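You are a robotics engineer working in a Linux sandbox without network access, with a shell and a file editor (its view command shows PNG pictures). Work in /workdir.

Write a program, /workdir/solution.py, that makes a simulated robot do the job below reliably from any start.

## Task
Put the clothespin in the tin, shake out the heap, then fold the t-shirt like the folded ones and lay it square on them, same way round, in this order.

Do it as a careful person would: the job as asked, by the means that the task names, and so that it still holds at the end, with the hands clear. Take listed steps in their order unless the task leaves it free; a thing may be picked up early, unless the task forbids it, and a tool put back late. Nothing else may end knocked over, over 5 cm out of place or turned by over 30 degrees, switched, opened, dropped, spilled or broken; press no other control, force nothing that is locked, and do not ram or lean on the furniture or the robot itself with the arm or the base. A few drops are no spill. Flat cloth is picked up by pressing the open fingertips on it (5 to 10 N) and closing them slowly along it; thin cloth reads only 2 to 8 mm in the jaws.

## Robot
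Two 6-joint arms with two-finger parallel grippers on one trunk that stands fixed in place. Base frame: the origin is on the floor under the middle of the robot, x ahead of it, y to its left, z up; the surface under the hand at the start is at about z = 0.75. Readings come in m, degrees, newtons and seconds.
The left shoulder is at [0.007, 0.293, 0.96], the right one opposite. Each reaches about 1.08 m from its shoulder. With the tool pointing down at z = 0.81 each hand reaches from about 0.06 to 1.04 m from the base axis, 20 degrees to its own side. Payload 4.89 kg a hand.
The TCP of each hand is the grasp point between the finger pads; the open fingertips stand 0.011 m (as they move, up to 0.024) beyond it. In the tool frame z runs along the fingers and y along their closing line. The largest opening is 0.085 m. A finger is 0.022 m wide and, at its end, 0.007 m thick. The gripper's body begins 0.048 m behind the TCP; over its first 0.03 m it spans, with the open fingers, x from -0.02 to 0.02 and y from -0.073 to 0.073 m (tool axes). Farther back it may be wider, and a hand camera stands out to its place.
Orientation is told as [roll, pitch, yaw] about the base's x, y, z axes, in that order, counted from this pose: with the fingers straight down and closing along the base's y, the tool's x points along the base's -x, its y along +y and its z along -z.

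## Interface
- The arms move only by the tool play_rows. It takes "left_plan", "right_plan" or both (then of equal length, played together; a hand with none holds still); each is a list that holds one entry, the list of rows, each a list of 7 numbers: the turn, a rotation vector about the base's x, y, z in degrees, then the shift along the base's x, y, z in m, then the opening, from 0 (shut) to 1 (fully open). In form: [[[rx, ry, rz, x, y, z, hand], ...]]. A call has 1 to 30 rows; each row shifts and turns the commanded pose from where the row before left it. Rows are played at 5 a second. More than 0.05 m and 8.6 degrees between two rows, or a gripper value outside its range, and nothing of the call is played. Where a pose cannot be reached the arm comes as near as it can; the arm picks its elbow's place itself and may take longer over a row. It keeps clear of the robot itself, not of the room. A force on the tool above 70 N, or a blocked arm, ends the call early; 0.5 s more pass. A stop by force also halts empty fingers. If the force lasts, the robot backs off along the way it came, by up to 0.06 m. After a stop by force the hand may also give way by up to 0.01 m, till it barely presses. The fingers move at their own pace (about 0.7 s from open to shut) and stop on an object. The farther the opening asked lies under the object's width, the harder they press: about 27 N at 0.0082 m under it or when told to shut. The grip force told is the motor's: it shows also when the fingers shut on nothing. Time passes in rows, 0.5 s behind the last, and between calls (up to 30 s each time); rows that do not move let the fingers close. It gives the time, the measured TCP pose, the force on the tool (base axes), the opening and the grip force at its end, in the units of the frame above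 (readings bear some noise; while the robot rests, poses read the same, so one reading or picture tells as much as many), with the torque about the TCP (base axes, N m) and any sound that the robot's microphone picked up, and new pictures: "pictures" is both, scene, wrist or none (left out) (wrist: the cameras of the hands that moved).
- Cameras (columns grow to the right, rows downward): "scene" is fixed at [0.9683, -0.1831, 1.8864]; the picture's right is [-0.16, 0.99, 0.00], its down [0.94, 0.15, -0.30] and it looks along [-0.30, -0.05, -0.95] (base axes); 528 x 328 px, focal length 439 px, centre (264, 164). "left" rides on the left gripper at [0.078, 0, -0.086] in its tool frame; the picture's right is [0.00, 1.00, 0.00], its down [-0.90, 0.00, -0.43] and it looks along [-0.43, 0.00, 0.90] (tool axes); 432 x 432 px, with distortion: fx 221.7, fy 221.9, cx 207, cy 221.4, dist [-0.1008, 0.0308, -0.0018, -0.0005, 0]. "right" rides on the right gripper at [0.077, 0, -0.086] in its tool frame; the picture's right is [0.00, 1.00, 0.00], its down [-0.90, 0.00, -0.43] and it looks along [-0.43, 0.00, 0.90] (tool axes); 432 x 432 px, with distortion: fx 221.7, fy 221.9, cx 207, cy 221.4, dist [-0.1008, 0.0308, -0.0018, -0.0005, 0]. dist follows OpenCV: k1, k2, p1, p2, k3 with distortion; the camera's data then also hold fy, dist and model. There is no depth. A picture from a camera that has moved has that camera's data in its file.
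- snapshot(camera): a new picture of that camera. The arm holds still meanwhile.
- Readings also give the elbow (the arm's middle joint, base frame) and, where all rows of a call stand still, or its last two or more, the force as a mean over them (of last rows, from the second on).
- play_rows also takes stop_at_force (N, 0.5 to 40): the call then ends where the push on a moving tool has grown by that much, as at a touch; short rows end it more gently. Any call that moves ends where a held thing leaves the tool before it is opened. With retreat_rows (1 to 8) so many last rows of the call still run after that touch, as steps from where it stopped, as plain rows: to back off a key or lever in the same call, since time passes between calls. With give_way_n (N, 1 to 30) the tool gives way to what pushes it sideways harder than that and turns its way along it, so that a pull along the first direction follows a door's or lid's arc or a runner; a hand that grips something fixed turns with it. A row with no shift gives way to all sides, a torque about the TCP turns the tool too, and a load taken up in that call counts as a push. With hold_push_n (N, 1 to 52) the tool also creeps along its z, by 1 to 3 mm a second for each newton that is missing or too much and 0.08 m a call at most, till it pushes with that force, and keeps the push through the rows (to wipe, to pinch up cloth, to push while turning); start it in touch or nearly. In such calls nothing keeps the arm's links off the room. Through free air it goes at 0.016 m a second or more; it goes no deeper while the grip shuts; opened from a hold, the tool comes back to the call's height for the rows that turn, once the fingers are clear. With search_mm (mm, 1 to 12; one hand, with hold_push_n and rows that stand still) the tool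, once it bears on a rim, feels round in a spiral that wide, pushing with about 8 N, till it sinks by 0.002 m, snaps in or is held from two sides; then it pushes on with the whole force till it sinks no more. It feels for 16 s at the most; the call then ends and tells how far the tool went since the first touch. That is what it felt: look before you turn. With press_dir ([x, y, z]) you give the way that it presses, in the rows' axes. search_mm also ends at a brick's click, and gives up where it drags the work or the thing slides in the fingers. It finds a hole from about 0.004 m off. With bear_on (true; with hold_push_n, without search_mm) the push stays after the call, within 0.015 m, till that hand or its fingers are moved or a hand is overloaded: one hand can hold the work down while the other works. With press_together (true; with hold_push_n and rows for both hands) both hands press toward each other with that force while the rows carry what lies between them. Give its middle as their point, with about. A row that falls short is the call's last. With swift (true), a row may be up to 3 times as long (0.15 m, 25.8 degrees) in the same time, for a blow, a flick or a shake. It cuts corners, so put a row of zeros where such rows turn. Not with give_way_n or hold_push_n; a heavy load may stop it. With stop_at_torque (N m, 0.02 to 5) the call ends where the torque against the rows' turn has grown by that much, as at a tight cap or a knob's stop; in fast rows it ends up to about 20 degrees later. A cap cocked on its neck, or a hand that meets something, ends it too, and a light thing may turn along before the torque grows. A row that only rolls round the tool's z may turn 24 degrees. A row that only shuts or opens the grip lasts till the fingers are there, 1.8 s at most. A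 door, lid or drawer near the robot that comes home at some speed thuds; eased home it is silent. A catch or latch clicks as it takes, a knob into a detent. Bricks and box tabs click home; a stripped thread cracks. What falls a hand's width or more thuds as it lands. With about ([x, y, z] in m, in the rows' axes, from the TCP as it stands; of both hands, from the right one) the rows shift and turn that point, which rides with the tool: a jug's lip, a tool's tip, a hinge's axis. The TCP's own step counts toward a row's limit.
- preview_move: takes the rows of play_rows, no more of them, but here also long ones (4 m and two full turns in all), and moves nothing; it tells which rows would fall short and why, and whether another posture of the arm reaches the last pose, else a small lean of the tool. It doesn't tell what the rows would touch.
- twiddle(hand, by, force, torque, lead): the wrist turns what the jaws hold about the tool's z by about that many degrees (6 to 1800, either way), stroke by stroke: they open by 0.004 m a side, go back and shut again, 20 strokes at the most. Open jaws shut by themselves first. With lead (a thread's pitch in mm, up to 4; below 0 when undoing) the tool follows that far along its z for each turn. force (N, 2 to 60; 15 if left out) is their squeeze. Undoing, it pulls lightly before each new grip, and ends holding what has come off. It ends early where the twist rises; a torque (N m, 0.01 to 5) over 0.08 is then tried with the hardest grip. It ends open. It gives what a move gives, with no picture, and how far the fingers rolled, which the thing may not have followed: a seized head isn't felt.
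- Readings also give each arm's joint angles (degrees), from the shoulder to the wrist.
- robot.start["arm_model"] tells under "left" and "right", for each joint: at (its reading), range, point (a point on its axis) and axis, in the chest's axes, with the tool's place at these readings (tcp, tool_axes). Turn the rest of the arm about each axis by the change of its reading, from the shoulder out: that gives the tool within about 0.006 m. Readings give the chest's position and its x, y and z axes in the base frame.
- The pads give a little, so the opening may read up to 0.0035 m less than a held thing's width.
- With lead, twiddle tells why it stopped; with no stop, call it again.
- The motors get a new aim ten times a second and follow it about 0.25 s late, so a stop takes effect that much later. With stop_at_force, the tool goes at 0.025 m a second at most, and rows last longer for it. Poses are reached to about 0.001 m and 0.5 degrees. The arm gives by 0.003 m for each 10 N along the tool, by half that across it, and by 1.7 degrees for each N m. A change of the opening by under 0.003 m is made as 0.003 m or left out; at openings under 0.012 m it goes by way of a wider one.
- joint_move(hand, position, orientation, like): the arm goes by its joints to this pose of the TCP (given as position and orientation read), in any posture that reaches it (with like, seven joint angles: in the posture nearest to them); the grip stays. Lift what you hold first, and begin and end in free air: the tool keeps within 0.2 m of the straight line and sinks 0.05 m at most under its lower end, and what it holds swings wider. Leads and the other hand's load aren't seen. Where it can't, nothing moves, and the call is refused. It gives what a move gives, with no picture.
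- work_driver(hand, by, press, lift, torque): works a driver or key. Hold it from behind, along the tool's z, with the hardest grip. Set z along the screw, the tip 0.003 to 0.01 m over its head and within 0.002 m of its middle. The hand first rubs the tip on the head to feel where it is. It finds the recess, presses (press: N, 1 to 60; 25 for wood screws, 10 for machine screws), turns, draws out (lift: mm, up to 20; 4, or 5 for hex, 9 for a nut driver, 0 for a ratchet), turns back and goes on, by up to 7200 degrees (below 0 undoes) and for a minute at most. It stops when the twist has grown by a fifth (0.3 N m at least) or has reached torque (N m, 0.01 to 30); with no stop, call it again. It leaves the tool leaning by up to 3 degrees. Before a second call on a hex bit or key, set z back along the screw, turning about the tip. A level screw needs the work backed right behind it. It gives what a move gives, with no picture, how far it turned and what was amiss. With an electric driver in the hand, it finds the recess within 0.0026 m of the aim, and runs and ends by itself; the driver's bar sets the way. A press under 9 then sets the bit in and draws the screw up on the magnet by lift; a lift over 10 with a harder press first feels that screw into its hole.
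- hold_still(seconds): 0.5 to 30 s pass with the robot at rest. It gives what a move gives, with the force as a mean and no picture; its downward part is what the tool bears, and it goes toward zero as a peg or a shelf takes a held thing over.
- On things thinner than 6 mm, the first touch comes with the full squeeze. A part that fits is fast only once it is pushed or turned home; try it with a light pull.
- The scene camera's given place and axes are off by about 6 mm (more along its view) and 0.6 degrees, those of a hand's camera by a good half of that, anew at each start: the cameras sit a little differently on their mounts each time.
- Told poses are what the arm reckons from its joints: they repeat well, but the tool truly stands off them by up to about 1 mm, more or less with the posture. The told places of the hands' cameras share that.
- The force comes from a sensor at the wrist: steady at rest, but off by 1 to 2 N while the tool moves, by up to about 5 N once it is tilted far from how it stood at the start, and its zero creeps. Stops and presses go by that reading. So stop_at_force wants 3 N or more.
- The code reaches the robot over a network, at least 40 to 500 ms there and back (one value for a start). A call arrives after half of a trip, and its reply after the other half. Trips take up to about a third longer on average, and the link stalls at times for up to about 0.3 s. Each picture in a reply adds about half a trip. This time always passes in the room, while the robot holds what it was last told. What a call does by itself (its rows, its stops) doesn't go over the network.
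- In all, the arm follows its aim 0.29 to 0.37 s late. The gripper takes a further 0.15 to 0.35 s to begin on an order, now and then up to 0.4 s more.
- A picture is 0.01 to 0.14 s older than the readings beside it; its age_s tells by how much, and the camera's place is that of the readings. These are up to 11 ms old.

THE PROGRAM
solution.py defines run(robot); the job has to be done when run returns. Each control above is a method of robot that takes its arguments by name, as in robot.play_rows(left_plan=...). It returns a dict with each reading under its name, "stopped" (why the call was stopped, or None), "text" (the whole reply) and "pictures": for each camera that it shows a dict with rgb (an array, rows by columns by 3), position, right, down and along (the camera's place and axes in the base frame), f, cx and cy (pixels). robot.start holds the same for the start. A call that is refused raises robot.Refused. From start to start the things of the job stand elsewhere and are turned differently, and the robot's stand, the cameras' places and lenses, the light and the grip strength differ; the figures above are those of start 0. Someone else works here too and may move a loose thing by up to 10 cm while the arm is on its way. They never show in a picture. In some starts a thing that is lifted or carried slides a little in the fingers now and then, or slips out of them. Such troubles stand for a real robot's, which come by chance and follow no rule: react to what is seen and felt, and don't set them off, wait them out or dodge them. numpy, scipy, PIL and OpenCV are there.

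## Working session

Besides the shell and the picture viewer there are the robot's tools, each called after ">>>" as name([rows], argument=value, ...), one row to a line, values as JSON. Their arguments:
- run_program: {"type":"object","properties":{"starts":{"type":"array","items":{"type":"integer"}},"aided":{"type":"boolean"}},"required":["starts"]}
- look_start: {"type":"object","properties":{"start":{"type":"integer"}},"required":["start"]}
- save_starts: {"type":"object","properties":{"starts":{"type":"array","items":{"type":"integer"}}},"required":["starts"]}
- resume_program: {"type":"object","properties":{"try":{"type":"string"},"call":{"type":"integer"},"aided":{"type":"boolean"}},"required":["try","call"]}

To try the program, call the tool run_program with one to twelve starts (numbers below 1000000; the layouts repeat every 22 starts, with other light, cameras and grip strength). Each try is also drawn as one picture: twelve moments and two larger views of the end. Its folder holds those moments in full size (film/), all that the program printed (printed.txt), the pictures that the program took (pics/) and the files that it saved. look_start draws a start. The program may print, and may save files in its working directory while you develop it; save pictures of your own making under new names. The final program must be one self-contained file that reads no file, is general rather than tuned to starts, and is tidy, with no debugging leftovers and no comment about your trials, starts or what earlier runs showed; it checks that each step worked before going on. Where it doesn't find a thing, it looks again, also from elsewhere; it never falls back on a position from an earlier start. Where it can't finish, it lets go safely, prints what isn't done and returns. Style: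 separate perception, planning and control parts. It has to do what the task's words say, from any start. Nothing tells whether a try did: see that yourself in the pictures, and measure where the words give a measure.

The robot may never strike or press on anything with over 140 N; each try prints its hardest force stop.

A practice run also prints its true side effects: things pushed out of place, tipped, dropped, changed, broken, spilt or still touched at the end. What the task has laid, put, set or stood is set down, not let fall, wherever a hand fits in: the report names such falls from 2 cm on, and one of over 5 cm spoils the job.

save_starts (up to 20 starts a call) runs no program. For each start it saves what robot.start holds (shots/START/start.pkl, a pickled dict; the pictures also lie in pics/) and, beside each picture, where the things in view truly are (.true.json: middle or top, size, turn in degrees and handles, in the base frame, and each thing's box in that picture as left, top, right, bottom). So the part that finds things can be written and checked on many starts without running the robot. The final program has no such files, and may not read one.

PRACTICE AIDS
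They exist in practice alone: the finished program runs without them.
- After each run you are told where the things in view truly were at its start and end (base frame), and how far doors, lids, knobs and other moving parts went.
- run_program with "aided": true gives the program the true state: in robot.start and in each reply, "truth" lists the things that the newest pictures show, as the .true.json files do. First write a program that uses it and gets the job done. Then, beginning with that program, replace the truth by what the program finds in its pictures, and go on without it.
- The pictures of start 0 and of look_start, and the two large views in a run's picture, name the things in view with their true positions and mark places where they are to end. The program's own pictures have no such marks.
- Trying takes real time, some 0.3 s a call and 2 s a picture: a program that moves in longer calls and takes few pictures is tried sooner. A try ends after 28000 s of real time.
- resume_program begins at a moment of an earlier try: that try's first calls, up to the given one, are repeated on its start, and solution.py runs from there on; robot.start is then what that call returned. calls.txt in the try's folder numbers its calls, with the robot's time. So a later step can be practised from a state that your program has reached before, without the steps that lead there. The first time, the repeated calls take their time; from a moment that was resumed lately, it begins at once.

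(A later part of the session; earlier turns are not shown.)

```bash
cd /workdir; sed -n 1,560p work/sol.py
```

```text
"""Put the clothespin in the tin, shake out the heap, fold the t-shirt and lay it on the pile.

Perception lays the hand cameras' pictures out on the table and measures things there.
Planning turns those measures into routes of the fingertips that both arms can follow.
Control plays the routes and checks the grips. The job, at the end, ties the three together.
Lengths are in metres, angles in degrees, all in the base frame.
"""
import functools
import heapq
import itertools
from collections import namedtuple

import cv2
import numpy as np
from scipy.interpolate import RegularGridInterpolator
from scipy.spatial.transform import Rotation

TABLE = 0.75
OPEN = 0.085
GRAIN = 0.003    # the spacing of the points that stand for the shirt
SIDE = {"left": 1, "right": -1}
OTHER = {"left": "right", "right": "left"}


class Trouble(Exception):
    """A step did not work out."""


def wrap(angle, period=360):
    return (angle + period / 2) % period - period / 2


def toward(angle):
    return np.array([np.cos(np.radians(angle)), np.sin(np.radians(angle))])


def heading(vector):
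    vector = np.asarray(vector)
    return np.degrees(np.arctan2(vector[..., 1], vector[..., 0]))


def distance(a, b):
    return np.linalg.norm(np.asarray(a) - b, axis=-1)


class Axes(namedtuple("Axes", "origin angle")):
    """A frame on the table: s runs along the angle and v to the left of it."""

    def at(self, s, v=0.0):
        return self.origin + s * toward(self.angle) + v * toward(self.angle + 90)

    def local(self, points):
        offset = np.asarray(points) - self.origin
        return offset @ toward(self.angle), offset @ toward(self.angle + 90)


class Box(namedtuple("Box", "centre angle length width")):
    """A rectangle on the table whose length runs along the angle."""

    @property
    def axes(self):
        return Axes(self.centre, self.angle)

    def corners(self):
        return np.array([self.axes.at(s * self.length / 2, v * self.width / 2)
                         for s, v in ((1, 1), (1, -1), (-1, -1), (-1, 1))])

    def points(self):
        s, v = np.meshgrid(*(np.arange(-size / 2, size / 2, GRAIN)
                             for size in (self.length, self.width)))
        return self.axes.at(s.reshape(-1, 1), v.reshape(-1, 1))

    def beyond(self, points):
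        """How far each of the points lies outside the rectangle."""
        s, v = self.axes.local(points)
        return np.maximum(abs(s) - self.length / 2, abs(v) - self.width / 2)


def bounding_box(points):
    centre, (a, b), angle = cv2.minAreaRect(points.astype(np.float32))
    return Box(np.array(centre), angle if a > b else angle + 90, max(a, b), min(a, b))


# ---------------------------------------------------------------------------------- perception

class View:
    """A picture as log brightness, redness and blueness relative to the table."""

    OPEN_FINGERS = [(0, 310), (50, 300), (105, 245), (135, 245), (140, 290), (115, 350),
                    (125, 360), (285, 360), (297, 350), (272, 290), (275, 245), (305, 245),
                    (365, 300), (432, 315), (432, 432), (0, 432)]
    ANY_FINGERS = [(0, 310), (105, 238), (305, 238), (432, 315), (432, 432), (0, 432)]

    def __init__(self, picture, opening=None):
        """The opening is that of the fingers in a hand camera's picture."""
        self.picture = picture
        logs = np.log(cv2.GaussianBlur(picture["rgb"].astype(np.float32), (0, 0), 0.8) + 4)
        red, green, blue = np.moveaxis(logs, 2, 0)
        tones = np.dstack([logs.mean(2), red - green, blue - green])
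        self.clear = np.ones(red.shape, np.uint8)
        if opening is not None:
            fingers = self.OPEN_FINGERS if opening > OPEN - 0.004 else self.ANY_FINGERS
            cv2.fillPoly(self.clear, [np.array(fingers)], 0)
        pale = ((self.clear > 0) & (abs(tones[..., 1] - 0.1) < 0.16)
                & (abs(tones[..., 2] + 0.19) < 0.19))
        pale = tones[pale if pale.sum() > 100 else self.clear > 0]
        bright = pale[pale[:, 0] > np.percentile(pale[:, 0], 90) - 0.25]
        self.tones = tones - np.median(bright, 0)

    def middle(self):
        """The spot on the table that the camera looks at."""
        position, along = np.array(self.picture["position"]), np.array(self.picture["along"])
        return position[:2] + along[:2] * (position[2] - TABLE) / max(-along[2], 0.7)

    def pixels(self, points):
        camera = self.picture
        offset = points - np.asarray(camera["position"])
        depth = np.maximum(offset @ np.asarray(camera["along"]), 1e-3)
        x = offset @ np.asarray(camera["right"]) / depth
        y = offset @ np.asarray(camera["down"]) / depth
        k1, k2, p1, p2, k3 = camera.get("dist", np.zeros(5))
        r2 = np.minimum(x * x + y * y, 4)
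        scale = 1 + r2 * (k1 + r2 * (k2 + r2 * k3))
        x, y = (x * scale + 2 * p1 * x * y + p2 * (r2 + 2 * x * x),
                y * scale + 2 * p2 * x * y + p1 * (r2 + 2 * y * y))
        return ((camera["cx"] + camera["f"] * x).astype(np.float32),
                (camera["cy"] + camera.get("fy", camera["f"]) * y).astype(np.float32))


class Chart:
    """A view laid out on a level square of the given half size, at a height over the table."""

    def __init__(self, view, centre, half, height=0.002, step=0.002):
        self.step = step
        ticks = np.arange(-half, half, step)
        self.xy = np.stack(np.meshgrid(centre[0] + ticks, centre[1] + ticks, indexing="ij"), -1)
        level = np.full(self.xy.shape[:2], TABLE + height)
        columns, rows = view.pixels(np.dstack([self.xy, level]))
        self.seen = cv2.remap(view.clear, columns, rows, cv2.INTER_NEAREST) > 0
        tones = cv2.remap(view.tones, columns, rows, cv2.INTER_LINEAR,
                          borderMode=cv2.BORDER_REPLICATE)
        self.light, self.red, self.blue = np.moveaxis(tones, 2, 0)

    def disc(self, size):
        return cv2.getStructuringElement(cv2.MORPH_ELLIPSE, (int(size / self.step) | 1,) * 2)

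    def morph(self, mask, operation, size):
        return cv2.morphologyEx(mask.astype(np.uint8), operation, self.disc(size)) > 0

    def depth_in(self, mask):
        """How far inside the mask each spot lies."""
        return cv2.distanceTransform(mask.astype(np.uint8), cv2.DIST_L2, 5) * self.step

    def against_surroundings(self, tone, size=0.06):
        coarse = np.clip(128 + 100 * tone, 0, 255).astype(np.uint8)
        return tone - (cv2.medianBlur(coarse, int(size / self.step) | 1) - 127.5) / 100

    def table(self):
        return self.seen & (self.light > -0.9) & (np.hypot(self.red, self.blue) < 0.13)

    def shirt(self):
        return self.seen & (self.blue - self.red > 0.33) & (self.red < -0.15) & (self.blue > -0.06)

    def pile(self):
        return (self.seen & (self.red + self.blue > 0.17) & (self.red > 0.05) & (self.red < 0.42)
                & (self.blue > -0.02) & (self.light > -1.1))

    def tin(self):
        return self.seen & (self.red > 0.33) & (self.red + self.blue > 0.42)

    def vacant(self):
        """Bare table, or the shirt: no thing lies there, not even a thin or a pale one."""
        tone = cv2.GaussianBlur(self.light + 2 * self.red, (0, 0), 0.002 / self.step)
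        thin = cv2.morphologyEx(tone, cv2.MORPH_BLACKHAT, self.disc(0.014)) > 0.08
        cloth = sum(self.blobs(self.shirt(), 0.005), np.zeros(thin.shape)) > 0
        shadow = self.morph(cloth, cv2.MORPH_DILATE, 0.04) & (self.blue > -0.25)
        return self.table() & (self.red + self.blue < 0.1) & ~thin | cloth | shadow

    def blobs(self, mask, least_area):
        """The mask's connected parts with their holes filled, the largest first."""
        contours, _ = cv2.findContours(mask.astype(np.uint8), cv2.RETR_EXTERNAL,
                                       cv2.CHAIN_APPROX_SIMPLE)
        for contour in sorted(contours, key=cv2.contourArea, reverse=True):
            if cv2.contourArea(contour) * self.step ** 2 >= least_area:
                yield cv2.drawContours(np.zeros(mask.shape, np.uint8), [contour], 0, 1, -1) > 0

    def whole(self, blob):
        return self.seen[self.morph(blob, cv2.MORPH_DILATE, 0.012)].all()

    def on_table(self, blob, share):
        ring = (self.morph(blob, cv2.MORPH_DILATE, 0.05) & self.seen & ~self.tin()
                & ~self.morph(blob, cv2.MORPH_DILATE, 0.02))
        return ring.any() and self.table()[ring].mean() > share


def glimpses(view, colour, least_area):
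    """The middles of the largest patches of a colour on the table, even of half hidden ones."""
    chart = Chart(view, view.middle(), 0.75, 0.02, 0.004)
    blobs = itertools.islice(chart.blobs(colour(chart), least_area), 3)
    return [chart.xy[blob].mean(0) for blob in blobs if chart.on_table(blob, 0.25)]


def find_peg(view, near, half):
    """The clothespin is warmer than the table; by the tin, only its lack of blue tells it."""
    chart = Chart(view, near, half, 0.01)
    tin = sum(chart.blobs(chart.tin(), 0.004), np.zeros(chart.seen.shape))
    by_tin, at_tin = (chart.morph(tin, cv2.MORPH_DILATE, size) for size in (0.1, 0.03))
    warm = chart.against_surroundings(chart.red - chart.blue) > 0.085
    yellow = cv2.GaussianBlur(chart.against_surroundings(chart.blue), (0, 0), 1) < -0.05
    wood = chart.seen & np.where(by_tin, yellow & ~chart.tin(), warm)
    for blob in chart.blobs(chart.morph(wood, cv2.MORPH_CLOSE, 0.008), 0.0005):
        box = bounding_box(chart.xy[blob])
        red, blue, light = (tone[blob].mean() for tone in (chart.red, chart.blue, chart.light))
        touches = at_tin[blob].any()
        if touches:
            wooden = box.length > 0.052 and 0 < red < 0.21 and blue < -0.095 and light > -1.2
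        else:
            wooden = box.length > 0.06 and 0 < red < 0.125 and blue < -0.04 and light > -0.85
        if (wooden and blue > -0.22 and box.length < 0.11 and 0.011 < box.width < 0.04
                and chart.whole(blob) and chart.on_table(blob, 0.25 if touches else 0.55)):
            axis = np.linalg.eigh(np.cov(chart.xy[blob].T))[1][:, 1]
            return box._replace(angle=heading(axis))
    return None


def find_tin(view, near, half):
    chart = Chart(view, near, half, 0.03)
    for blob in chart.blobs(chart.morph(chart.tin(), cv2.MORPH_CLOSE, 0.008), 0.006):
        box = bounding_box(chart.xy[blob])
        if (0.1 < box.length < 0.17 and 0.07 < box.width < 0.13 and chart.whole(blob)
                and chart.on_table(blob, 0.3)):
            return box
    return None


def shows_tin_at(view, tin):
    """Whether the part of the tin that the fingers leave in view lies where it is expected."""
    chart = Chart(view, tin.centre, 0.14, 0.03)
    expected = chart.xy[chart.seen & (tin.beyond(chart.xy) < 0)]
    return any(distance(chart.xy[blob].mean(0), expected.mean(0)) < 0.01
               for blob in chart.blobs(chart.tin(), 0.002) if len(expected))


def shows_peg_in(view, tin):
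    chart = Chart(view, tin.centre, 0.08, 0.018, 0.001)
    inside = chart.seen & (tin.beyond(chart.xy) < -0.012)
    wood = inside & (chart.red < 0.3) & (chart.blue < 0.02) & (chart.light > -1.1)
    return wood.sum() * chart.step ** 2 > 0.0004


def shows_peg_on_rim(view, tin):
    peg = find_peg(view, tin.centre, 0.16)
    return peg is not None and tin.beyond(peg.centre) < 0 < tin.beyond(peg.corners()).max() - 0.005


def find_pile(view, near, half, height=0.035):
    """The top folded shirt with its rounded rim; the box's angle points to its collar."""
    chart, rim = Chart(view, near, half, height), 0.008
    for blob in chart.blobs(chart.morph(chart.pile(), cv2.MORPH_OPEN, 0.012), 0.022):
        box = bounding_box(chart.xy[blob])
        if box.length < 0.3 and chart.whole(blob) and chart.on_table(blob, 0.3):
            box = fit_box(chart.xy[blob], box.angle)
            s, v = box.axes.local(chart.xy)
            seams = np.maximum(-chart.against_surroundings(chart.light, 0.02), 0)
            seams[~blob] = 0.1
            middle = (abs(v) < 0.25 * box.width) & (abs(s) < box.length / 2 - 0.006)
            ahead, behind = (seams[middle & (way * s > 0.2 * box.length)].mean() for way in (1, -1))
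            return Box(box.centre, wrap(box.angle + (0 if ahead > behind else 180)),
                       box.length + 2 * rim, box.width + 2 * rim)
    return None


def find_shirt(view, near, half, height=0.002):
    """The points that the shirt covers, or None unless all of it is in view."""
    chart = Chart(view, near, half, height, GRAIN)
    for blob in chart.blobs(chart.shirt(), 0.02):
        hue, light = np.median((chart.red + chart.blue)[blob]), np.median(chart.light[blob])
        teal, pale = hue < -0.27, hue > -0.1 and light > -0.25
        if not (teal or pale) and chart.whole(blob) and chart.on_table(blob, 0.15):
            return chart.xy[blob]
    return None


def edges_across(s, v, stations):
    """The least and the greatest v of the points at each station of s."""
    cuts = [v[abs(s - station) < 0.005] for station in stations]
    return np.array([(cut.min(), cut.max()) if len(cut) else (np.nan, np.nan) for cut in cuts]).T


def fit_box(points, angle, part=(0.1, 0.9)):
    """The box whose long sides follow the outline over the given part of its length."""
    axes = Axes(points.mean(0), angle)
    for _ in range(2):
        s, v = axes.local(points)
        stations = s.min() + np.ptp(s) * np.linspace(*part, 16)
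        low, high = edges_across(s, v, stations)
        middle = (low + high) / 2
        slope = np.nanmedian((middle[8:] - middle[:8]) / (stations[8:] - stations[:8]))
        axes = Axes(axes.at(0, np.nanmedian(middle - slope * stations)),
                    axes.angle + np.degrees(np.arctan(slope)))
    width = np.nanmedian(high - low)
    s, v = axes.local(points)
    low, high = edges_across(v, s, width * np.linspace(-0.42, 0.42, 15))
    start, end = np.nanpercentile(low, 25), np.nanpercentile(high, 75)
    return Box(axes.at((start + end) / 2), axes.angle, end - start, width)


def outermost(points, angle):
    reach = points @ toward(angle)
    return points[reach > reach.max() - 0.002].mean(0)


def corner_heading(points, corner):
    return heading(corner - points[distance(points, corner) < 0.035].mean(0))


def far_ends(points):
    """The two points of the outline that lie farthest apart."""
    hull = cv2.convexHull(points.astype(np.float32))[:, 0]
    spans = distance(hull[:, None], hull)
    return hull[list(np.unravel_index(spans.argmax(), spans.shape))].astype(float)


def third_end(points, ends):
    """The point of the outline that lies farthest from the line through the two ends."""
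    return points[abs(Axes(ends[0], heading(ends[1] - ends[0])).local(points)[1]).argmax()]


def area(points):
    return len(points) * GRAIN ** 2


def find_hem(points):
    """Axes in the middle of the hem and its corners, if a whole hem ends the outline."""
    depth, best = 0.09, (0.88, None)
    for angle in range(0, 360, 2):
        s, v = Axes(np.zeros(2), angle).local(points)
        band = v[s < np.percentile(s, 0.5) + depth]
        width = np.ptp(np.percentile(band, [0.5, 99.5]))
        fill = area(band) / (depth * width)
        if 0.29 < width < 0.36 and fill > best[0] and area(points) > 0.07:
            best = (fill, angle)
    angle = best[1]
    if angle is None:
        return None
    band = points[points @ toward(angle) < (points @ toward(angle)).min() + depth]
    left, right = (outermost(band, angle + side * 135) for side in (1, -1))
    return Axes((left + right) / 2, angle), left, right


def lies_flat(points, body, fullness):
    """Whether the outline is that of a whole shirt: wide, long and full, with both sleeves out."""
    s, v = body.axes.local(points)
    top, upper = v[s > body.length / 2 - 0.04], v[s > 0]
    return (body.width > 0.3 and 1.23 < body.length / body.width < 1.45 and abs(top.mean()) < 0.035
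            and min(upper.max(), -upper.min()) > 0.56 * body.width
            and area(points) > fullness * body.length * body.width)


def find_print(view, points):
    """The middle of the print on the shirt's chest, or None if that does not show."""
    chart = Chart(view, points.mean(0), 0.3, 0.02, GRAIN)
    cloth = next(chart.blobs(chart.shirt(), 0.012), np.zeros_like(chart.seen))
    red = chart.xy[chart.morph(cloth, cv2.MORPH_ERODE, 0.02) & (chart.red > 0.1)]
    return np.median(red, 0) if area(red) > 0.001 else None


def fit_packet(points, chest, expected):
    """The folded shirt's box, pointing to the collar: away from the print, about as expected."""
    box = bounding_box(points)
    collar = heading(box.centre - chest + 0.015 * toward(expected))
    return fit_box(points, box.angle + 90 * round((collar - box.angle) / 90))


def untidiness(points, packet, pile):
    """The packet's worst flaw in size, fullness or what sticks out; a neat one has 1 at most."""
    return max(abs(packet.length - pile.length) / 0.024, abs(packet.width - pile.width) / 0.024,
               (1 - area(points) / packet.length / packet.width) / 0.08,
               np.percentile(packet.beyond(points), 99.9) / 0.014)


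def misfit(packet, pile):
    """How far the packet's edges lie from the pile's at the most."""
    return np.abs(pile.axes.local(pile.centre + packet.corners() - pile.corners())).max()


def shows_edge(view, grip):
    """Whether the cloth still lies where the grip expects it: under it, and not beyond."""
    chart = Chart(view, grip.point, 0.09, grip.thickness)
    s, v = Axes(grip.point, grip.heading).local(chart.xy)
    line = chart.seen & (abs(v) < 0.004)
    under = ~chart.table()[line & (abs(s) < 0.008)]
    beyond = chart.shirt()[line & (abs(s - grip.depth - 0.022) < 0.016)]
    return under.sum() >= 0.3 * len(under) and beyond.sum() <= 0.85 * len(beyond)


class Floorplan:
    """The room that a fingertip has at each spot, and how much the spot is in the shirt's way."""

    def __init__(self, views, centre):
        free, nearest = False, np.inf
        for view in views:
            chart = Chart(view, centre, 0.6, 0.0)
            camera = view.picture["position"]
            far = np.hypot(distance(chart.xy, camera[:2]), camera[2] - TABLE)
            closer = chart.morph(chart.seen, cv2.MORPH_ERODE, 0.02) & (far < nearest)
            free, nearest = np.where(closer, chart.vacant(), free), np.where(closer, far, nearest)
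        bare = next(chart.blobs(chart.morph(free, cv2.MORPH_OPEN, 0.02), 0.1), None)
        if bare is None:
            raise Trouble("no free table is to be seen")
        table = cv2.fillConvexPoly(np.zeros(bare.shape, np.uint8),
                                   cv2.convexHull(np.argwhere(bare)[:, ::-1].astype(np.int32)), 1)
        inland = chart.depth_in(table) - chart.depth_in(table == 0)
        things = chart.blobs((inland > 0.015) & ~free & np.isfinite(nearest), 0.00008)
        room = chart.depth_in(sum(things, np.zeros(bare.shape)) == 0)
        self.room = RegularGridInterpolator((chart.xy[:, 0, 0], chart.xy[0, :, 1]),
                                            np.minimum(room, inland + 0.012),
                                            bounds_error=False, fill_value=0.0)
        self.xy, self.step = chart.xy[::4, ::4], 4 * chart.step
        self.crowding = sum(weight * np.clip(1 - gap[::4, ::4] / 0.035, 0, 1) ** 2
                            for weight, gap in ((1, inland), (2, room)))

    def overlap(self, outline, angle):
        """For each spot, the crowded area under the outline (s, v) laid there at this angle."""
        corners = np.array([Axes(np.zeros(2), angle).at(s, v) for s, v in outline]) / self.step
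        half = int(abs(corners).max()) + 1
        stamp = cv2.fillPoly(np.zeros((2 * half + 1,) * 2, np.float32),
                             [np.round(corners[:, ::-1] + half).astype(np.int32)], 1)
        free = cv2.filter2D(1 - self.crowding, -1, stamp, borderType=cv2.BORDER_CONSTANT)
        return (stamp.sum() - free) * self.step ** 2


# ------------------------------------------------------------------------------------ planning
# A pose is an array: the point between the fingertips (x, y, z), the hand's yaw, the lean of
# the fingers as a level vector (two numbers), and the opening.

YAW, LEAN, GAP = 3, slice(4, 6), 6
DOWN = Rotation.from_matrix(np.diag([-1.0, 1.0, -1.0]))
CAMERA = np.array([0.078, 0, -0.086])
CLEAR = 0.15


def pose(xy, height, yaw=0.0, lean=(0, 0), gap=OPEN):
    return np.array([xy[0], xy[1], TABLE + height, yaw, lean[0], lean[1], gap], float)


def moved(start, shift=(0, 0), up=0.0, gap=None):
    result = start + [shift[0], shift[1], up, 0, 0, 0, 0]
    if gap is not None:
        result[..., GAP] = gap
    return result


def raised(start, gap=None):
    return moved(start, up=max(0, TABLE + CLEAR - start[2]), gap=gap)


def tip_lead(gap):
    """How far the fingertips stand beyond the TCP; they swing forward as they shut."""
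    link = 0.05715
    return 0.024 - link + np.sqrt(link ** 2 - (gap / 2 - 0.0055) ** 2)


def tool_frames(poses):
    """The TCP positions and the rotations of an array of poses."""
    zero = np.zeros(len(poses))
    tilt = Rotation.from_rotvec(np.c_[poses[:, 5], -poses[:, 4], zero], degrees=True)
    turns = tilt * Rotation.from_rotvec(np.c_[zero, zero, poses[:, YAW]], degrees=True) * DOWN
    return poses[:, :3] - turns.apply([0, 0, 1]) * tip_lead(poses[:, GAP:]), turns


def arm_base(hand):
    return np.array([0.06, 0.42 * SIDE[hand]])


class Postures:
    """How an arm stands at each of an array of poses."""

    UPPER, FORE, OFFSET, WRIST, HAND = 0.425, 0.3922, 0.134, 0.0997, 0.2423

    def __init__(self, hand, poses):
        side, up = SIDE[hand], np.array([0, 0, 1.0])
        tcp, turns = tool_frames(poses)
        x, y, z = np.moveaxis(turns.as_matrix(), 2, 0)
        base = np.append(arm_base(hand), 0.96)
        wrist = tcp - self.HAND * z
        radius = np.maximum(distance(wrist[:, :2], base[:2]), self.OFFSET)
        swing = np.radians(heading(wrist - base)) + side * np.arcsin(self.OFFSET / radius)
        ahead = np.c_[np.cos(swing), np.sin(swing), np.zeros(len(poses))]
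        inward = side * np.cross(ahead, up)
        link = side * np.cross(inward, z)
        link /= np.linalg.norm(link, axis=1, keepdims=True)
        knuckle = wrist - self.WRIST * link
        out, rise = ((knuckle - base) * ahead).sum(1), knuckle[:, 2] - base[2]
        stretch = np.hypot(out, rise)
        cosine = (stretch ** 2 + self.UPPER ** 2 - self.FORE ** 2) / (2 * stretch * self.UPPER)
        shoulder = np.arctan2(out, rise) - np.arccos(np.clip(cosine, -1, 1))
        elbow = base + self.UPPER * (np.sin(shoulder)[:, None] * ahead
                                     + np.cos(shoulder)[:, None] * up)
        self.roll = np.degrees(np.arctan2((np.cross(link, x) * z).sum(1), -(link * x).sum(1)))
        self.yaw = np.degrees(swing) + self.roll
        aside, camera = self.OFFSET * inward, tcp + 0.075 * x - 0.095 * z
        base = base + 0 * tcp
        self.limbs = [(base - 0.12 * up, base, 0.07, 3), (base, base + aside, 0.065, 3),
                      (base + aside, base + aside, 0.07, 1),
                      (0.7 * base + 0.3 * elbow + aside, elbow + aside, 0.1, 6),
                      (elbow, knuckle - aside, 0.05, 8),
                      (knuckle - aside, knuckle, 0.05, 3), (knuckle, wrist, 0.05, 3),
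                      (wrist, tcp - 0.07 * z, 0.045, 5), (camera, camera, 0.03, 1),
                      (tcp - 0.04 * (z + y), tcp - 0.04 * (z - y), 0.025, 2)]
        lowest = np.minimum(knuckle[:, 2] - 0.07, camera[:, 2] - 0.038)
        lowest = np.minimum(lowest, tcp[:, 2] - 0.04 * (z[:, 2] + abs(y[:, 2])) - 0.025)
        rearmost = np.minimum(tcp[:, 0] - 0.04 * z[:, 0] - 0.05 * abs(y[:, 0]), wrist[:, 0] + 0.06)
        self.at_trunk = (rearmost < 0.18) & (abs(tcp[:, 1]) < 0.3)
        self.fits = ((stretch > 0.185) & (stretch < 0.81) & (shoulder > np.radians(-25))
                     & (distance(tcp[:, :2], base[:, :2]) > 0.24) & (abs(self.roll) < 168)
                     & (lowest > TABLE) & ~self.at_trunk)

    def balls(self):
        centres = [a + (b - a) * t for a, b, _, n in self.limbs for t in np.linspace(0, 1, n)]
        return np.stack(centres, 1), np.array([r for _, _, r, n in self.limbs for _ in range(n)])


def unwound(hand, goal):
    """The same pose, with its yaw counted within the turn that the wrist has there."""
    about = Postures(hand, goal[None]).yaw[0]
    return np.r_[goal[:YAW], about + wrap(goal[YAW] - about), goal[YAW + 1:]]


def clearances(one, other):
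    """The room between two arms at each of the postures that they go through together."""
    (a, radii_a), (b, radii_b) = one.balls, other.balls
    return (distance(a[:, :, None], b[:, None]) - radii_a[:, None] - radii_b).min((1, 2))


def eased(hand, poses):
    """The poses, leant outward or inward as little as brings them in reach; None if none does."""
    poses = np.array(poses, float)
    postures = Postures(hand, poses)
    short = ~postures.fits
    if short.any():
        outward = poses[short, :2] - arm_base(hand)
        radius = np.linalg.norm(outward, axis=1, keepdims=True)
        utmost = outward / radius * np.where(radius > 0.55, 72, -45)
        utmost[postures.at_trunk[short]] = (-40, 0)
        shares = np.linspace(0, 1, 37)[:, None, None]
        trials = np.repeat(poses[None, short], len(shares), 0)
        trials[..., LEAN] += shares * (utmost - trials[..., LEAN])
        fits = Postures(hand, trials.reshape(-1, 7)).fits.reshape(len(shares), -1)
        if not fits.any(0).all():
            return None
        poses[short] = trials[fits.argmax(0), np.arange(short.sum())]
    return poses if (abs(np.diff(Postures(hand, poses).roll)) < 180).all() else None


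def nudged(hand, poses):
    """The poses eased into reach, or as they are if that cannot be done."""
    within = eased(hand, poses)
    return np.array(poses) if within is None else within
```

```bash
cd /workdir; sed -n 560,1110p work/sol.py
```

```text
    return np.array(poses) if within is None else within


def straight(start, end, count):
    return start + (end - start) * np.linspace(0, 1, count + 1)[1:, None]


def rest_pose(hand, clear_of=None):
    """A place to wait, out of the way of work at the given spot."""
    y = 0.4 if clear_of is None else np.clip(SIDE[hand] * clear_of[1] + 0.55, 0.3, 0.9)
    return pose((0.52, SIDE[hand] * y), 0.3)


def plan_leg(now, goals):
    """Routes up, across and down to the goals, or None if the arms would be in each other's way."""
    routes = {}
    for hand, end in goals.items():
        start = now[hand]
        near = distance(start[:2], end[:2]) < 0.04
        first, last = (start, end) if near else (raised(start), raised(end))
        routes[hand] = eased(hand, np.vstack([start, first, straight(first, last, 16), end]))
        if routes[hand] is None:
            return None
    room = clearances(*(Postures(hand, routes.get(hand, now[hand][None])) for hand in SIDE))
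    if room.min() < min(0.01, room[0] - 0.004, room[-1] - 0.004):
        return None
    return {hand: route[1:] for hand, route in routes.items()}


def plan_travel(now, goals):
    """Yields ways to the goals as lists of legs; a hand steps aside first where that is needed."""
    def stations(hand):
        aside = [rest_pose(hand, (0, SIDE[hand] * y)) for y in (-0.15, 0.25)]
        drawn = moved(raised(now[hand]), (0, 0.25 * SIDE[hand]))
        return [goals[hand], drawn, moved(drawn, up=0.15), *aside]

    queue = [(now, [])]
    for start, legs in queue:
        last = plan_leg(start, goals)
        if last:
            yield legs + [last]
        for hand in SIDE if len(legs) < 3 else ():
            if not legs or hand not in legs[-1]:
                for station in stations(hand):
                    leg = plan_leg(start, {hand: station})
                    if leg:
                        queue.append(({**start, hand: leg[hand][-1]}, legs + [leg]))


def thinned(start, routes):
    """The routes without the poses that a swift row can skip."""
    last, keep = dict(start), []
    count = len(next(iter(routes.values())))
    for index in range(count):
        ahead = [abs(route[min(index + 1, count - 1)] - last[hand])
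                 for hand, route in routes.items()]
        needed = index in (0, count - 2, count - 1) or any(
            np.linalg.norm(change[:3]) > 0.1 or np.linalg.norm(change[3:6]) > 20
            for change in ahead)
        if needed and any(abs(routes[hand][index] - last[hand]).max() > 1e-3 for hand in routes):
            keep.append(index)
            last = {hand: route[index] for hand, route in routes.items()}
    return {hand: route[keep or [-1]] for hand, route in routes.items()}


def plan_look(target, height):
    """A hand and a pose whose camera looks at the target from as nearly above as it reaches."""
    options = []
    for hand in SIDE:
        outward = toward(heading(target - arm_base(hand)))
        shifts = np.arange(-0.3, 0.45, 0.02)
        poses = np.array([pose(target - shift * outward, height, 0, outward * np.degrees(
            np.arctan2(shift, height)) - [7, 0]) for shift in shifts])
        poses[:, :3] += tool_frames(poses)[1].apply([0, 0, tip_lead(OPEN)] - CAMERA)
        cost = abs(shifts) + 0.1 * distance(target, arm_base(hand))
        options += [(c, hand, p) for c, p, fits in zip(cost, poses, Postures(hand, poses).fits)
                    if fits]
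    return min(options, key=lambda option: option[0])[1:] if options else None


def strain(hand, spots):
    """How awkward the spots are for a hand: too far, or too near a shoulder or the trunk."""
    own, other = distance(spots, arm_base(hand)), distance(spots, arm_base(OTHER[hand]))
    excesses = ((own - 0.9) / 0.1, (0.36 - own) / 0.06, (0.3 - other) / 0.06,
                (0.26 - spots[..., 0]) / 0.05)
    return sum(np.maximum(excess, 0) ** 3 for excess in excesses)


def pair_strain(axes, first, second):
    """The strain on two hands that work at the first and the second spots (s, v) together."""
    return np.minimum(*(np.max([strain(hand, axes.at(*spot)) for spot in first], 0)
                        + np.max([strain(OTHER[hand], axes.at(*spot)) for spot in second], 0)
                        for hand in SIDE))


def cheapest(floorplan, costs):
    """Yields the (cost, site) of a {angle: cost at each spot} table, the cheapest first."""
    angles, costs = list(costs), np.array(list(costs.values()))
    while np.isfinite(costs.min()):
        turn, *spot = np.unravel_index(costs.argmin(), costs.shape)
        site = Axes(floorplan.xy[tuple(spot)], angles[turn])
        yield costs.min(), site
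        costs[turn][distance(floorplan.xy, site.origin) < 0.015] = np.inf


# A spread, in (s, v) from the hem: the left half of the shirt's outline, the spots at which
# fingers come down beside that half, and weighted pairs of spots that both hands work at.
Spread = namedtuple("Spread", "outline fingers pairs")


def choose_sites(floorplan, spread, ahead=0):
    """Where to lay the hem: on free table, with room for the fingers, and easy to reach."""
    def cost(angle):
        sites = Axes(floorplan.xy, angle)
        outline = spread.outline + [(s, -v) for s, v in reversed(spread.outline)]
        rooms = [floorplan.room(sites.at(s, side * v))
                 for s, v in spread.fingers for side in (1, -1)]
        return (floorplan.overlap(outline, angle) / 0.0005 + ((angle - ahead) / 20) ** 2
                + sum((np.maximum(0.025 - room, 0) / 0.01) ** 2 for room in rooms)
                + sum(weight * pair_strain(sites, *pair) for weight, *pair in spread.pairs))

    return cheapest(floorplan, {angle: cost(angle) for angle in range(ahead - 40, ahead + 41, 5)})


# A grip: the inner finger stands at the point, which lies `depth` inside the cloth's edge; the
# outer one starts beyond the edge, in the way of the heading, or turned from it by one of turns.
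Grip = namedtuple("Grip", "point heading depth turns thickness", defaults=((0,), 0.0))
# A route: where the fingertips take the pinched cloth. Its yaws are headings of the grip, and
# `keeps` tells for each pose how much of the grip's turn is added to them. The lean that the
# hand has at the pinch falls off by the share `fade` from pose to pose.
Route = namedtuple("Route", "poses keeps fade", defaults=(1 / 6,))
Move = namedtuple("Move", "grip hover touch shut carry leave")

PINCH_LEANS = (0, 10, -10, 20, -20, 28, -28, 35, -35, 42, -42, 48, -48)


def waiting_pose(hand, move):
    """Where a hand waits while the other one makes the move."""
    return rest_pose(hand, max([move.hover, *move.carry], key=lambda p: SIDE[hand] * p[1]))


def leaving(end, angle, grip):
    """The fingers open while they draw on at the angle, so that the pinch falls flat."""
    return [moved(end, s * toward(angle), up, grip.depth + 0.003) for s, up in
            ((0.003, 0.002), (0.006, 0.003), (0.01, 0.004), (0.03, 0.035), (0.03, 0.1))]


def way_back(hand, move, index):
    """From this pose of the carry, the cloth is laid back where it was taken from."""
    end = moved(move.shut, 0.015 * toward(move.grip.heading), 0.008)
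    return nudged(hand, [*move.carry[:index][::-1], end,
                         *leaving(end, move.grip.heading, move.grip)])


def pinch_options(hand, grip, route):
    """The ways in which a hand can pinch at the grip and follow the route, with their costs."""
    choices = sorted(((turn ** 2 + lean ** 2) / 25 ** 2 + 2 * (1 - slant), turn, lean, flip, slant)
                     for turn in grip.turns for lean in PINCH_LEANS for flip in (90, -90)
                     for slant in ((1, 0) if route.poses[:, LEAN].any() else (1,)))
    gap = grip.depth + 0.016
    for cost, turn, lean, flip, slant in choices:
        outward = grip.heading + turn
        height = grip.thickness + 0.011 * abs(np.sin(np.radians(lean)))
        shut = unwound(hand, pose(grip.point, height, outward + flip,
                                  lean * toward(outward + 90), 0))
        touch = moved(shut, toward(outward) * gap / 2, gap=gap)
        if not Postures(hand, np.array([touch, shut])).fits.all():
            continue
        carry = route.poses.copy()
        carry[:, YAW] += shut[YAW] - outward + turn * route.keeps
        carry[:, LEAN] *= slant
        shares = np.maximum(1 - route.fade * np.arange(1, len(carry) + 1), 0)
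        carry[:, LEAN] += np.outer(shares, shut[LEAN])
        leave = leaving(carry[-1], heading(carry[-1] - carry[-2]), grip)
        poses = eased(hand, [moved(touch, up=0.08), touch, shut, *carry, *leave])
        if poses is not None:
            move = Move(grip, poses[0], touch, shut, poses[3:-len(leave)], poses[-len(leave):])
            cost += (distance(move.carry[:, LEAN], carry[:, LEAN]).max() / 50) ** 2
            yield cost, move, Postures(hand, poses)


def plan_pinches(tasks, orders=None, count=8, room=0.005):
    """Shares out one or two (grip, route) tasks; yields {hand: move}, the best first.

    The last few plans leave much more room between the arms, in case the robot asks for that.
    """
    def shared(order):
        bias = sum(0.3 * distance(task[0].point, arm_base(h)) for h, task in zip(order, tasks))
        options = [list(itertools.islice(pinch_options(hand, *task), 30))
                   for hand, task in zip(order, tasks)]
        for choice in sorted(itertools.product(*options), key=lambda c: sum(o[0] for o in c)):
            costs, moves, postures = zip(*choice)
            between = clearances(*postures).min() if len(moves) > 1 else np.inf
            if between > room:
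                yield bias + sum(costs), between, dict(zip(order, moves))

    orders = orders or itertools.permutations(SIDE, len(tasks))
    plans = heapq.merge(*map(shared, orders), key=lambda plan: plan[0])
    yield from (moves for _, _, moves in itertools.islice(plans, count))
    yield from itertools.islice((moves for _, between, moves in plans if between > room + 0.035),
                                count // 2)


def fold_route(grip, crease, landing, drift=0.0):
    """An arc that takes the grip over to its mirror image; the crease's s points to the grip.

    The arc's top is flat and low, so that the sleeves cannot swing out under the cloth. It ends
    by the drift along the crease. An edge too short to be turned over is drawn in to the crease.
    """
    out, along = crease.local(grip.point)
    radius = max(out, (out + grip.depth + 0.004) / 2)
    shares = np.linspace(0, 1, 7)[1:]
    poses = [pose(crease.at(out - 2 * radius * way, along + drift * way),
                  0.004 + (landing - 0.004) * t + min(0.75 * radius * np.sin(np.pi * t), 0.068),
                  grip.heading, 30 * t * toward(crease.angle), 0)
             for t, way in zip(shares, (1 - np.cos(np.pi * shares)) / 2)]
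    return Route(np.array(poses), 1 - 2 * shares)


def lay_route(grip, site, v, outward, profile, slack=0.0):
    """Up from the grip, then along the site through the profile's (s, height, lean)."""
    yaw = grip.heading + wrap(outward - grip.heading)
    poses = [pose(site.at(s, v), height, yaw, lean * toward(site.angle), 0)
             for s, height, lean in profile]
    poses[0][:2] = site.at(profile[0][0], v - np.sign(v) * slack / 2)
    lift = pose(grip.point, 0.06, grip.heading, gap=0)
    rise = straight(lift, poses[0], 4)[:3]
    rise[:, 2] += (poses[0][2] - lift[2]) * np.array([0.2, 0.25, 0.2])
    return Route(np.vstack([lift, rise, poses]), np.r_[1, 0.75, 0.5, 0.25, np.zeros(len(poses))])


HANG = 4    # the pose of a lay route at which the cloth hangs free

# The shirt is laid out twice. Hung from the sleeves and drawn forward, it shows its hem;
# hung from the hem and drawn back, it lies flat.
SLEEVE_SPAN = 0.38
SLEEVE_PROFILE = [(0.0, 0.43, 0), (-0.1, 0.33, 0), (-0.09, 0.26, 0), (0.07, 0.07, 0),
                  (0.22, 0.02, 0)]
HALF_OPEN = Spread([(-0.08, 0.17), (0.1, 0.17), (0.16, 0.238), (0.24, 0.238)], [(0.23, 0.235)],
                   [(1, [(-0.1, 0.2), (0.22, 0.2)], [(-0.1, -0.2), (0.22, -0.2)])])
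FLAT = Spread([(-0.015, 0.09), (-0.005, 0.165), (0.23, 0.165), (0.29, 0.225), (0.34, 0.22),
               (0.42, 0.15), (0.455, 0.07)],
              [(0.02, 0.18), (0.28, 0.238), (0.33, 0.238), (0.445, 0.075)],
              [(1, [(0.03, 0.145), (0.4, 0.145)], [(0.03, -0.145), (0.4, -0.145)]),
               (0.3, [(0.03, 0.135)], [(0.31, 0.195), (0.31, -0.01)]),
               (0.3, [(0.03, -0.135)], [(0.31, -0.195), (0.31, 0.01)]),
               (2, [(0.39, 0.07), (-0.025, 0.07)], [(0.39, -0.07), (-0.025, -0.07)])])


def hem_profile(far):
    return [(0.3, 0.46, 0), (far, 0.42, 0), (0.33, 0.31, 0), (0.19, 0.17, 5), (0.1, 0.075, 15),
            (0.03, 0.014, 25)]


def clear_of_things(grip, floorplan):
    """The grip with the turns that keep its outer finger off things, moved inward if need be."""
    for inward in np.arange(0, 0.03, 0.005):
        point = grip.point - inward * toward(grip.heading)
        fingers = [[Axes(point, grip.heading + turn).at(grip.depth + 0.022, v)
                    for v in (-0.011, 0, 0.011)] for turn in grip.turns]
        clear = floorplan.room(fingers).min(1) > 0.009
        if clear.any():
            return grip._replace(point=point, turns=np.array(grip.turns)[clear][:7])
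    return grip._replace(point=point)


def corner_grip(points, corner, floorplan):
    outward, depth = corner_heading(points, corner), 0.036
    return clear_of_things(Grip(corner - depth * toward(outward), outward, depth,
                                (0, 15, -15, 30, -30, 45, -45, 60, -60), 0.002), floorplan)


def plan_hang_by_ends(points, ends, floorplan):
    """Two ends of the cloth go up, and it is drawn out on the free part of the table."""
    grips = [corner_grip(points, end, floorplan) for end in sorted(ends, key=lambda end: -end[1])]
    slack = max(0.02, SLEEVE_SPAN - 0.04 - distance(grips[0].point, grips[1].point))
    for (_, site), count in zip(choose_sites(floorplan, HALF_OPEN), (16, 8, 4, 4, 2, 2, 2, 2)):
        tasks = [(grip, lay_route(grip, site, side * SLEEVE_SPAN / 2, site.angle + side * 90,
                                  SLEEVE_PROFILE, slack)) for grip, side in zip(grips, (1, -1))]
        yield from plan_pinches(tasks, [("left", "right")], count)


def plan_tug(points, floorplan):
    """One hand pulls an end toward the free table, so that the other hand can get at it."""
    goal = next(choose_sites(floorplan, HALF_OPEN))[1].at(0.05)
    for end in sorted(far_ends(points), key=lambda end: distance(end, goal)):
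        grip = corner_grip(points, end, floorplan)
        way = toward(heading(goal - grip.point))
        poses = [pose(grip.point + s * way, 0.02, grip.heading, gap=0) for s in (0.02, 0.14, 0.27)]
        for hand in sorted(SIDE, key=lambda hand: strain(hand, grip.point)):
            yield from plan_pinches([(grip, Route(np.array(poses), np.ones(3)))], [(hand,)], 4)


def plan_take_off(points, pile, top, floorplan):
    """One hand lifts the shirt off the pile by a corner and draws it out on the free table."""
    goal = next(choose_sites(floorplan, HALF_OPEN))[1].at(0.08)
    way = toward(heading(goal - pile.centre))
    for turn in (45, -45, 0, 135, -135, 90, -90, 180):
        grip = corner_grip(points, outermost(points, pile.angle + turn), floorplan)
        beyond = pile.beyond(grip.point)
        if not -0.005 < beyond < 0.06:
            grip = grip._replace(thickness=0.004 + top * (beyond < 0))
            stations = ((grip.point, 0.12), (grip.point, 0.42), (goal - 0.05 * way, 0.42),
                        (goal - 0.05 * way, 0.3), (goal + 0.12 * way, 0.03))
            poses = [pose(spot, height, grip.heading, gap=0) for spot, height in stations]
            yield from plan_pinches([(grip, Route(np.array(poses), np.ones(5)))], count=3)


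def flat_sites(floorplan, ahead):
    """Sites at which both hands can do the cross fold, best those where they fold the sides too."""
    def suits(site):
        strip = Box(site.at(0.215), site.angle, 0.43, 0.175)
        return any(plan_cross_fold(strip.points(), strip, 0.24, floorplan, 0.015))

    def hands(site, side):
        outline = np.array([site.at(s, side * v) for s, v in FLAT.outline])
        return len(next(plan_side_fold(outline, site, side, 0.085, floorplan), {}))

    waiting = []
    for rank, (cost, site) in zip(range(200), choose_sites(floorplan, FLAT, ahead)):
        cost += 0.1 * rank
        while waiting and waiting[0][0] <= cost:
            yield heapq.heappop(waiting)[2]
        if suits(site):
            heapq.heappush(waiting, (cost + 3 * (4 - hands(site, 1) - hands(site, -1)), rank, site))
    yield from (site for *_, site in sorted(waiting))


def plan_hang_by_hem(hem, corners, face_up, floorplan):
    """The hem goes up by its corners, and the shirt is laid flat on its face."""
    grips = [Grip(corner + Axes(np.zeros(2), hem.angle).at(0.03, -side * 0.016), hem.angle + 180,
                  0.03, tuple(-side * turn for turn in (0, 15, 30, 45)))
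             for corner, side in zip(corners, (1, -1))]
    grips = [clear_of_things(grip, floorplan) for grip in grips]
    half = distance(grips[0].point, grips[1].point) / 2
    sides = (-1, 1) if face_up else (1, -1)
    for ahead in (0, 180):
        order = [("left" if side * toward(ahead)[0] > 0 else "right") for side in sides]
        for site in itertools.islice(flat_sites(floorplan, ahead), 8):
            for far in (0.47, 0.44, 0.41, 0.38):
                outward = site.angle + (0 if face_up else 180)
                tasks = [(grip, lay_route(grip, site, side * half, outward, hem_profile(far), 0.02))
                         for grip, side in zip(grips, sides)]
                yield from plan_pinches(tasks, [order], 3)


def plan_side_fold(points, body, side, half_width, floorplan):
    """What lies beyond the half width on this side of the body's axes is turned in.

    A lone hand takes the cuff first, and a little toward the hem, lest it drag the corner.
    """
    crease = Axes(body.at(0, side * half_width), body.angle + side * 90)
    flap = points[crease.local(points)[0] > 0.012]
    corner, cuff, tip = (outermost(flap, crease.angle + side * turn) for turn in (60, -15, 0))

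    def at_hem(spot):
        return body.local(spot)[0] < body.local(points)[0].min() + 0.04

    def task(spot, wider=0.0, drift=0.0):
        turns = tuple(side * turn for turn in (0, 15, -15, 30, 45 if at_hem(spot) else -30))
        point = Axes(spot, body.angle).at(0.022 * at_hem(spot), -side * 0.028)
        grip = clear_of_things(Grip(point, crease.angle, 0.028, turns), floorplan)
        return grip, fold_route(grip, Axes(crease.at(wider), crease.angle), 0.016, side * drift)

    corner_out, cuff_out = crease.local([corner, cuff])[0] > 0.04
    if corner_out and cuff_out and distance(corner, cuff) > 0.18:
        yield from plan_pinches([task(corner), task(cuff)])
        yield from plan_pinches([task(cuff, 0.004, 0.018)])
    elif corner_out and at_hem(corner):
        yield from plan_pinches([task(corner, -0.005)])
    else:
        yield from plan_pinches([task(cuff if cuff_out else tip)])


def plan_cross_fold(points, strip, length, floorplan, room=0.0):
    """The shoulders go over onto the hem, so that the chest lies on top at this length."""
    crease = Axes(strip.axes.at(strip.length / 2 - length - 0.008), strip.angle)
    s, v = strip.axes.local(points)
    edges = edges_across(s, v, [strip.length / 2 - 0.045])[::-1, 0]

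    def task(side, edge):
        across = side * (min(side * edge, strip.width / 2) - 0.022)
        top = s[abs(v - across) < 0.006].max()
        grip = Grip(strip.axes.at(top - 0.028, across), strip.angle, 0.028,
                    tuple(side * turn for turn in (0, 15, 30, 45, 60)), 0.002)
        grip = clear_of_things(grip, floorplan)
        return grip, fold_route(grip, crease, 0.022)

    return plan_pinches(list(map(task, (1, -1), edges)), count=12, room=room)


def plan_twist(packet, goal):
    """A hand and the poses in which its open fingertips turn the packet round to the goal."""
    turn = 1.04 * wrap(goal.angle - packet.angle)
    options = []
    for hand, flip, by in itertools.product(SIDE, (90, -90), (turn, turn - np.sign(turn) * 374)):
        start = unwound(hand, pose(packet.centre, 0, packet.angle + flip, gap=0.08))
        end = pose(goal.centre, 0, start[YAW] + by, gap=0.08)
        poses = np.vstack([start, straight(start, end, 6)])
        poses[1:, :2] = np.vstack([straight(start, end, 4), end, end])[:, :2]
        postures = Postures(hand, poses)
        if postures.fits.all() and (abs(np.diff(postures.roll)) < 180).all():
            cost = (abs(by) / 90 + abs(postures.roll).max() / 200
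                    + 2 * distance(goal.centre, arm_base(hand)))
            options.append((cost, hand, poses))
    if not options:
        raise Trouble("no hand can turn the folded shirt")
    return min(options, key=lambda option: option[0])[1:]


# The packet is peeled up by its fold and brushed down on the pile: (s, height, lean) of the grips.
PEEL_PROFILE = [(0.0, 0.04, 5), (0.02, 0.1, 8), (0.07, 0.18, 8), (0.1, 0.27, 8)]
STACK_PROFILE = [(0.19, 0.228, 8), (0.19, 0.2, 8), (0.12, 0.15, 8), (0.045, 0.07, 10),
                 (0, 0.02, 25)]


def plan_stacking(packet, level, pile, top, room=0.0):
    """The hands lift the packet by the corners of its fold and lay it on the pile, collar first."""
    depth = 0.035
    source = Axes(packet.axes.at(depth - packet.length / 2), packet.angle)
    target = Axes(pile.axes.at(depth - 0.007 - packet.length / 2),
                  packet.angle + wrap(pile.angle - packet.angle))

    def task(side):
        v = side * (packet.width / 2 - 0.025)
        grip = Grip(source.at(0, v), source.angle + 180, depth,
                    (0, -20 * side), level + 0.004)
        up, down = ([pose(axes.at(s, v), base + height, axes.angle + 180,
                          lean * toward(axes.angle), 0) for s, height, lean in profile]
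                    for axes, base, profile in ((source, level, PEEL_PROFILE),
                                                (target, top, STACK_PROFILE)))
        poses = np.vstack([up, straight(up[-1], down[0], 3), down[1:]])
        return grip, Route(poses, np.ones(len(poses)), 0)

    return plan_pinches([task(1), task(-1)], [("left", "right")], 12, room)


def choose_stacking(floorplan, packet, pile, top, room):
    """Where the packet and the pile should lie side by side, so that both hands reach them."""
    def suits(source, level, target, turns):
        return all(any(all(distance(move.carry[:, LEAN], 0).max() < 45 for move in moves.values())
                       for moves in plan_stacking(
                           source, level, target._replace(angle=target.angle + turn), top, room))
                   for turn in turns)

    side = np.sign(pile.axes.local(packet.centre)[1])
    ring = [0.14 * toward(angle) for angle in range(0, 360, 30)]
    cost = (floorplan.overlap(ring, 0) / 0.0005 + (distance(floorplan.xy, packet.centre) / 0.1) ** 2
            + 3 * pair_strain(Axes(floorplan.xy, pile.angle), [(-0.12, 0.07), (0, 0.07)],
                              [(-0.12, -0.07), (0, -0.07)]))
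    aside = side * pile.axes.local(floorplan.xy)[1]
    for shift, angle in itertools.product(np.arange(0, 0.45, 0.04), (pile.angle, 0)):
        drawn = pile._replace(centre=Axes(pile.centre, angle).at(0, side * shift))
        costs = {pile.angle: np.where(aside > max(shift + 0.24, 0.28), cost, np.inf)}
        turns = (6, -6) if shift else (0,)    # a pile that is pushed also turns a little
        sites = itertools.islice(cheapest(floorplan, costs), 12 * suits(drawn, top, drawn, turns))
        for _, site in sites:
            turned = packet._replace(centre=site.origin, angle=site.angle)
            if suits(turned, 0, drawn, turns):
                return turned, drawn
    raise Trouble("there is no place where both hands reach the shirt and the pile")


def plan_push(pile, goal):
    """A hand and the poses in which its open fingers push the pile by its side to the goal."""
    face = goal.angle + 90 * np.sign(goal.axes.local(2 * goal.centre - pile.centre)[1])
    way, flank = toward(face), pile.width / 2 + 0.01
    hands = sorted(SIDE, key=lambda hand: distance(pile.centre + goal.centre, 2 * arm_base(hand)))
    for hand, lean, flip in itertools.product(hands, (25, 15), (0, 180)):
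        start = unwound(hand, pose(pile.centre - (flank + 0.025) * way, 0.01, face + flip,
                                   lean * way))
        end = moved(start, goal.centre - pile.centre + 0.025 * way)
        poses = eased(hand, [moved(start, -0.02 * way, 0.1), start, *straight(start, end, 4),
                             moved(end, -0.025 * way), moved(end, -0.04 * way, 0.1)])
        if poses is not None:
            return hand, poses
    raise Trouble("no hand can push the pile")


def plan_peg(peg, tin):
    """A hand, its pose round the peg, and its pose with the peg lying along the tin."""
    options = []
    for hand, flip, lean in itertools.product(SIDE, (0, 180), (0, 10, -10, 20, -20, 30, -30)):
        yaw = unwound(hand, pose(peg.centre, 0, peg.angle + flip))[YAW]
        turn = wrap(tin.angle - yaw, 180)
        for twist in (turn, turn - np.sign(turn) * 180):
            take = pose(peg.centre, 0.003 + 0.011 * abs(np.sin(np.radians(lean))), yaw,
                        lean * toward(yaw), 0.044)
            put = pose(tin.centre, take[2] - TABLE + 0.006, yaw + twist,
                       lean * toward(yaw + twist), 0)
            path = np.vstack([take, straight(moved(take, up=0.06), moved(put, up=0.06), 4), put])
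            postures = Postures(hand, path)
            if postures.fits.all() and (abs(np.diff(postures.roll)) < 180).all():
                cost = abs(lean) / 10 + abs(twist) / 90 + distance(tin.centre, arm_base(hand))
                options.append((cost + abs(yaw) / 200, hand, take, put))
    if not options:
        raise Trouble("no hand reaches both the clothespin and the tin")
    return min(options, key=lambda option: option[0])[1:]


# ------------------------------------------------------------------------------------- control

GIVE = 0.00043    # how far a hand that presses on the table gives for each newton
FLAP = [(0.07, 0), (0.07, 0), (-0.07, 0), (-0.07, 0)] * 3 + [(0, 0)] * 5
BOUNCE = [(0, -0.09), (0, -0.09), (0, 0), (0, 0)] * 2


class Arms:
    """Plays routes on the robot and keeps track of where the hands were sent."""

    def __init__(self, robot):
        self.robot = robot
        self.reply = robot.start
        self.sent = {hand: self.measured(hand, self.opening(hand)) for hand in SIDE}
        self.barred = []    # poses to which a hand could not come down

    def opening(self, hand):
        return min(self.reply[hand + "_opening"], OPEN)

    def force(self, hand):
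        return np.array(self.reply[hand + "_force"])

    def measured(self, hand, gap):
        turn = Rotation.from_euler("xyz", self.reply[hand + "_orientation"], degrees=True)
        along = turn.apply([0, 0, -1])
        lean = toward(heading(along)) * np.degrees(np.arccos(np.clip(-along[2], -1, 1)))
        level = Rotation.from_rotvec([-lean[1], lean[0], 0], degrees=True) * turn
        tip = self.reply[hand + "_position"] + along * tip_lead(gap)
        return unwound(hand, np.r_[tip, heading(level.apply([1, 0, 0])), lean, gap])

    def view(self, hand):
        picture = self.robot.snapshot(camera=hand)["pictures"][hand]
        return View(picture, self.opening(hand))

    def rows(self, routes, step, turn):
        """Each hand's poses from where it was sent, cut into steps, and the rows between them."""
        paths = {hand: [self.sent[hand]] for hand in routes}
        for stage in zip(*routes.values()):
            changes = [abs(end - paths[hand][-1]) for hand, end in zip(routes, stage)]
            angle = max(np.linalg.norm(change[3:6]) for change in changes)
            shift = max(np.linalg.norm(change[:3]) + 0.2 * change[GAP] for change in changes)
            count = max(1, int(np.ceil(max(angle / turn, (shift + 0.0004 * angle) / step))))
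            for hand, end in zip(routes, stage):
                paths[hand].extend(straight(paths[hand][-1], end, count))
        rows = {}
        for hand, path in paths.items():
            path = np.array(path)
            tcp, turns = tool_frames(path)
            rows[hand] = np.c_[(turns[1:] * turns[:-1].inv()).as_rotvec(degrees=True),
                               np.diff(tcp, axis=0), np.clip(path[1:, GAP] / OPEN, 0, 1)]
        return paths, rows
```

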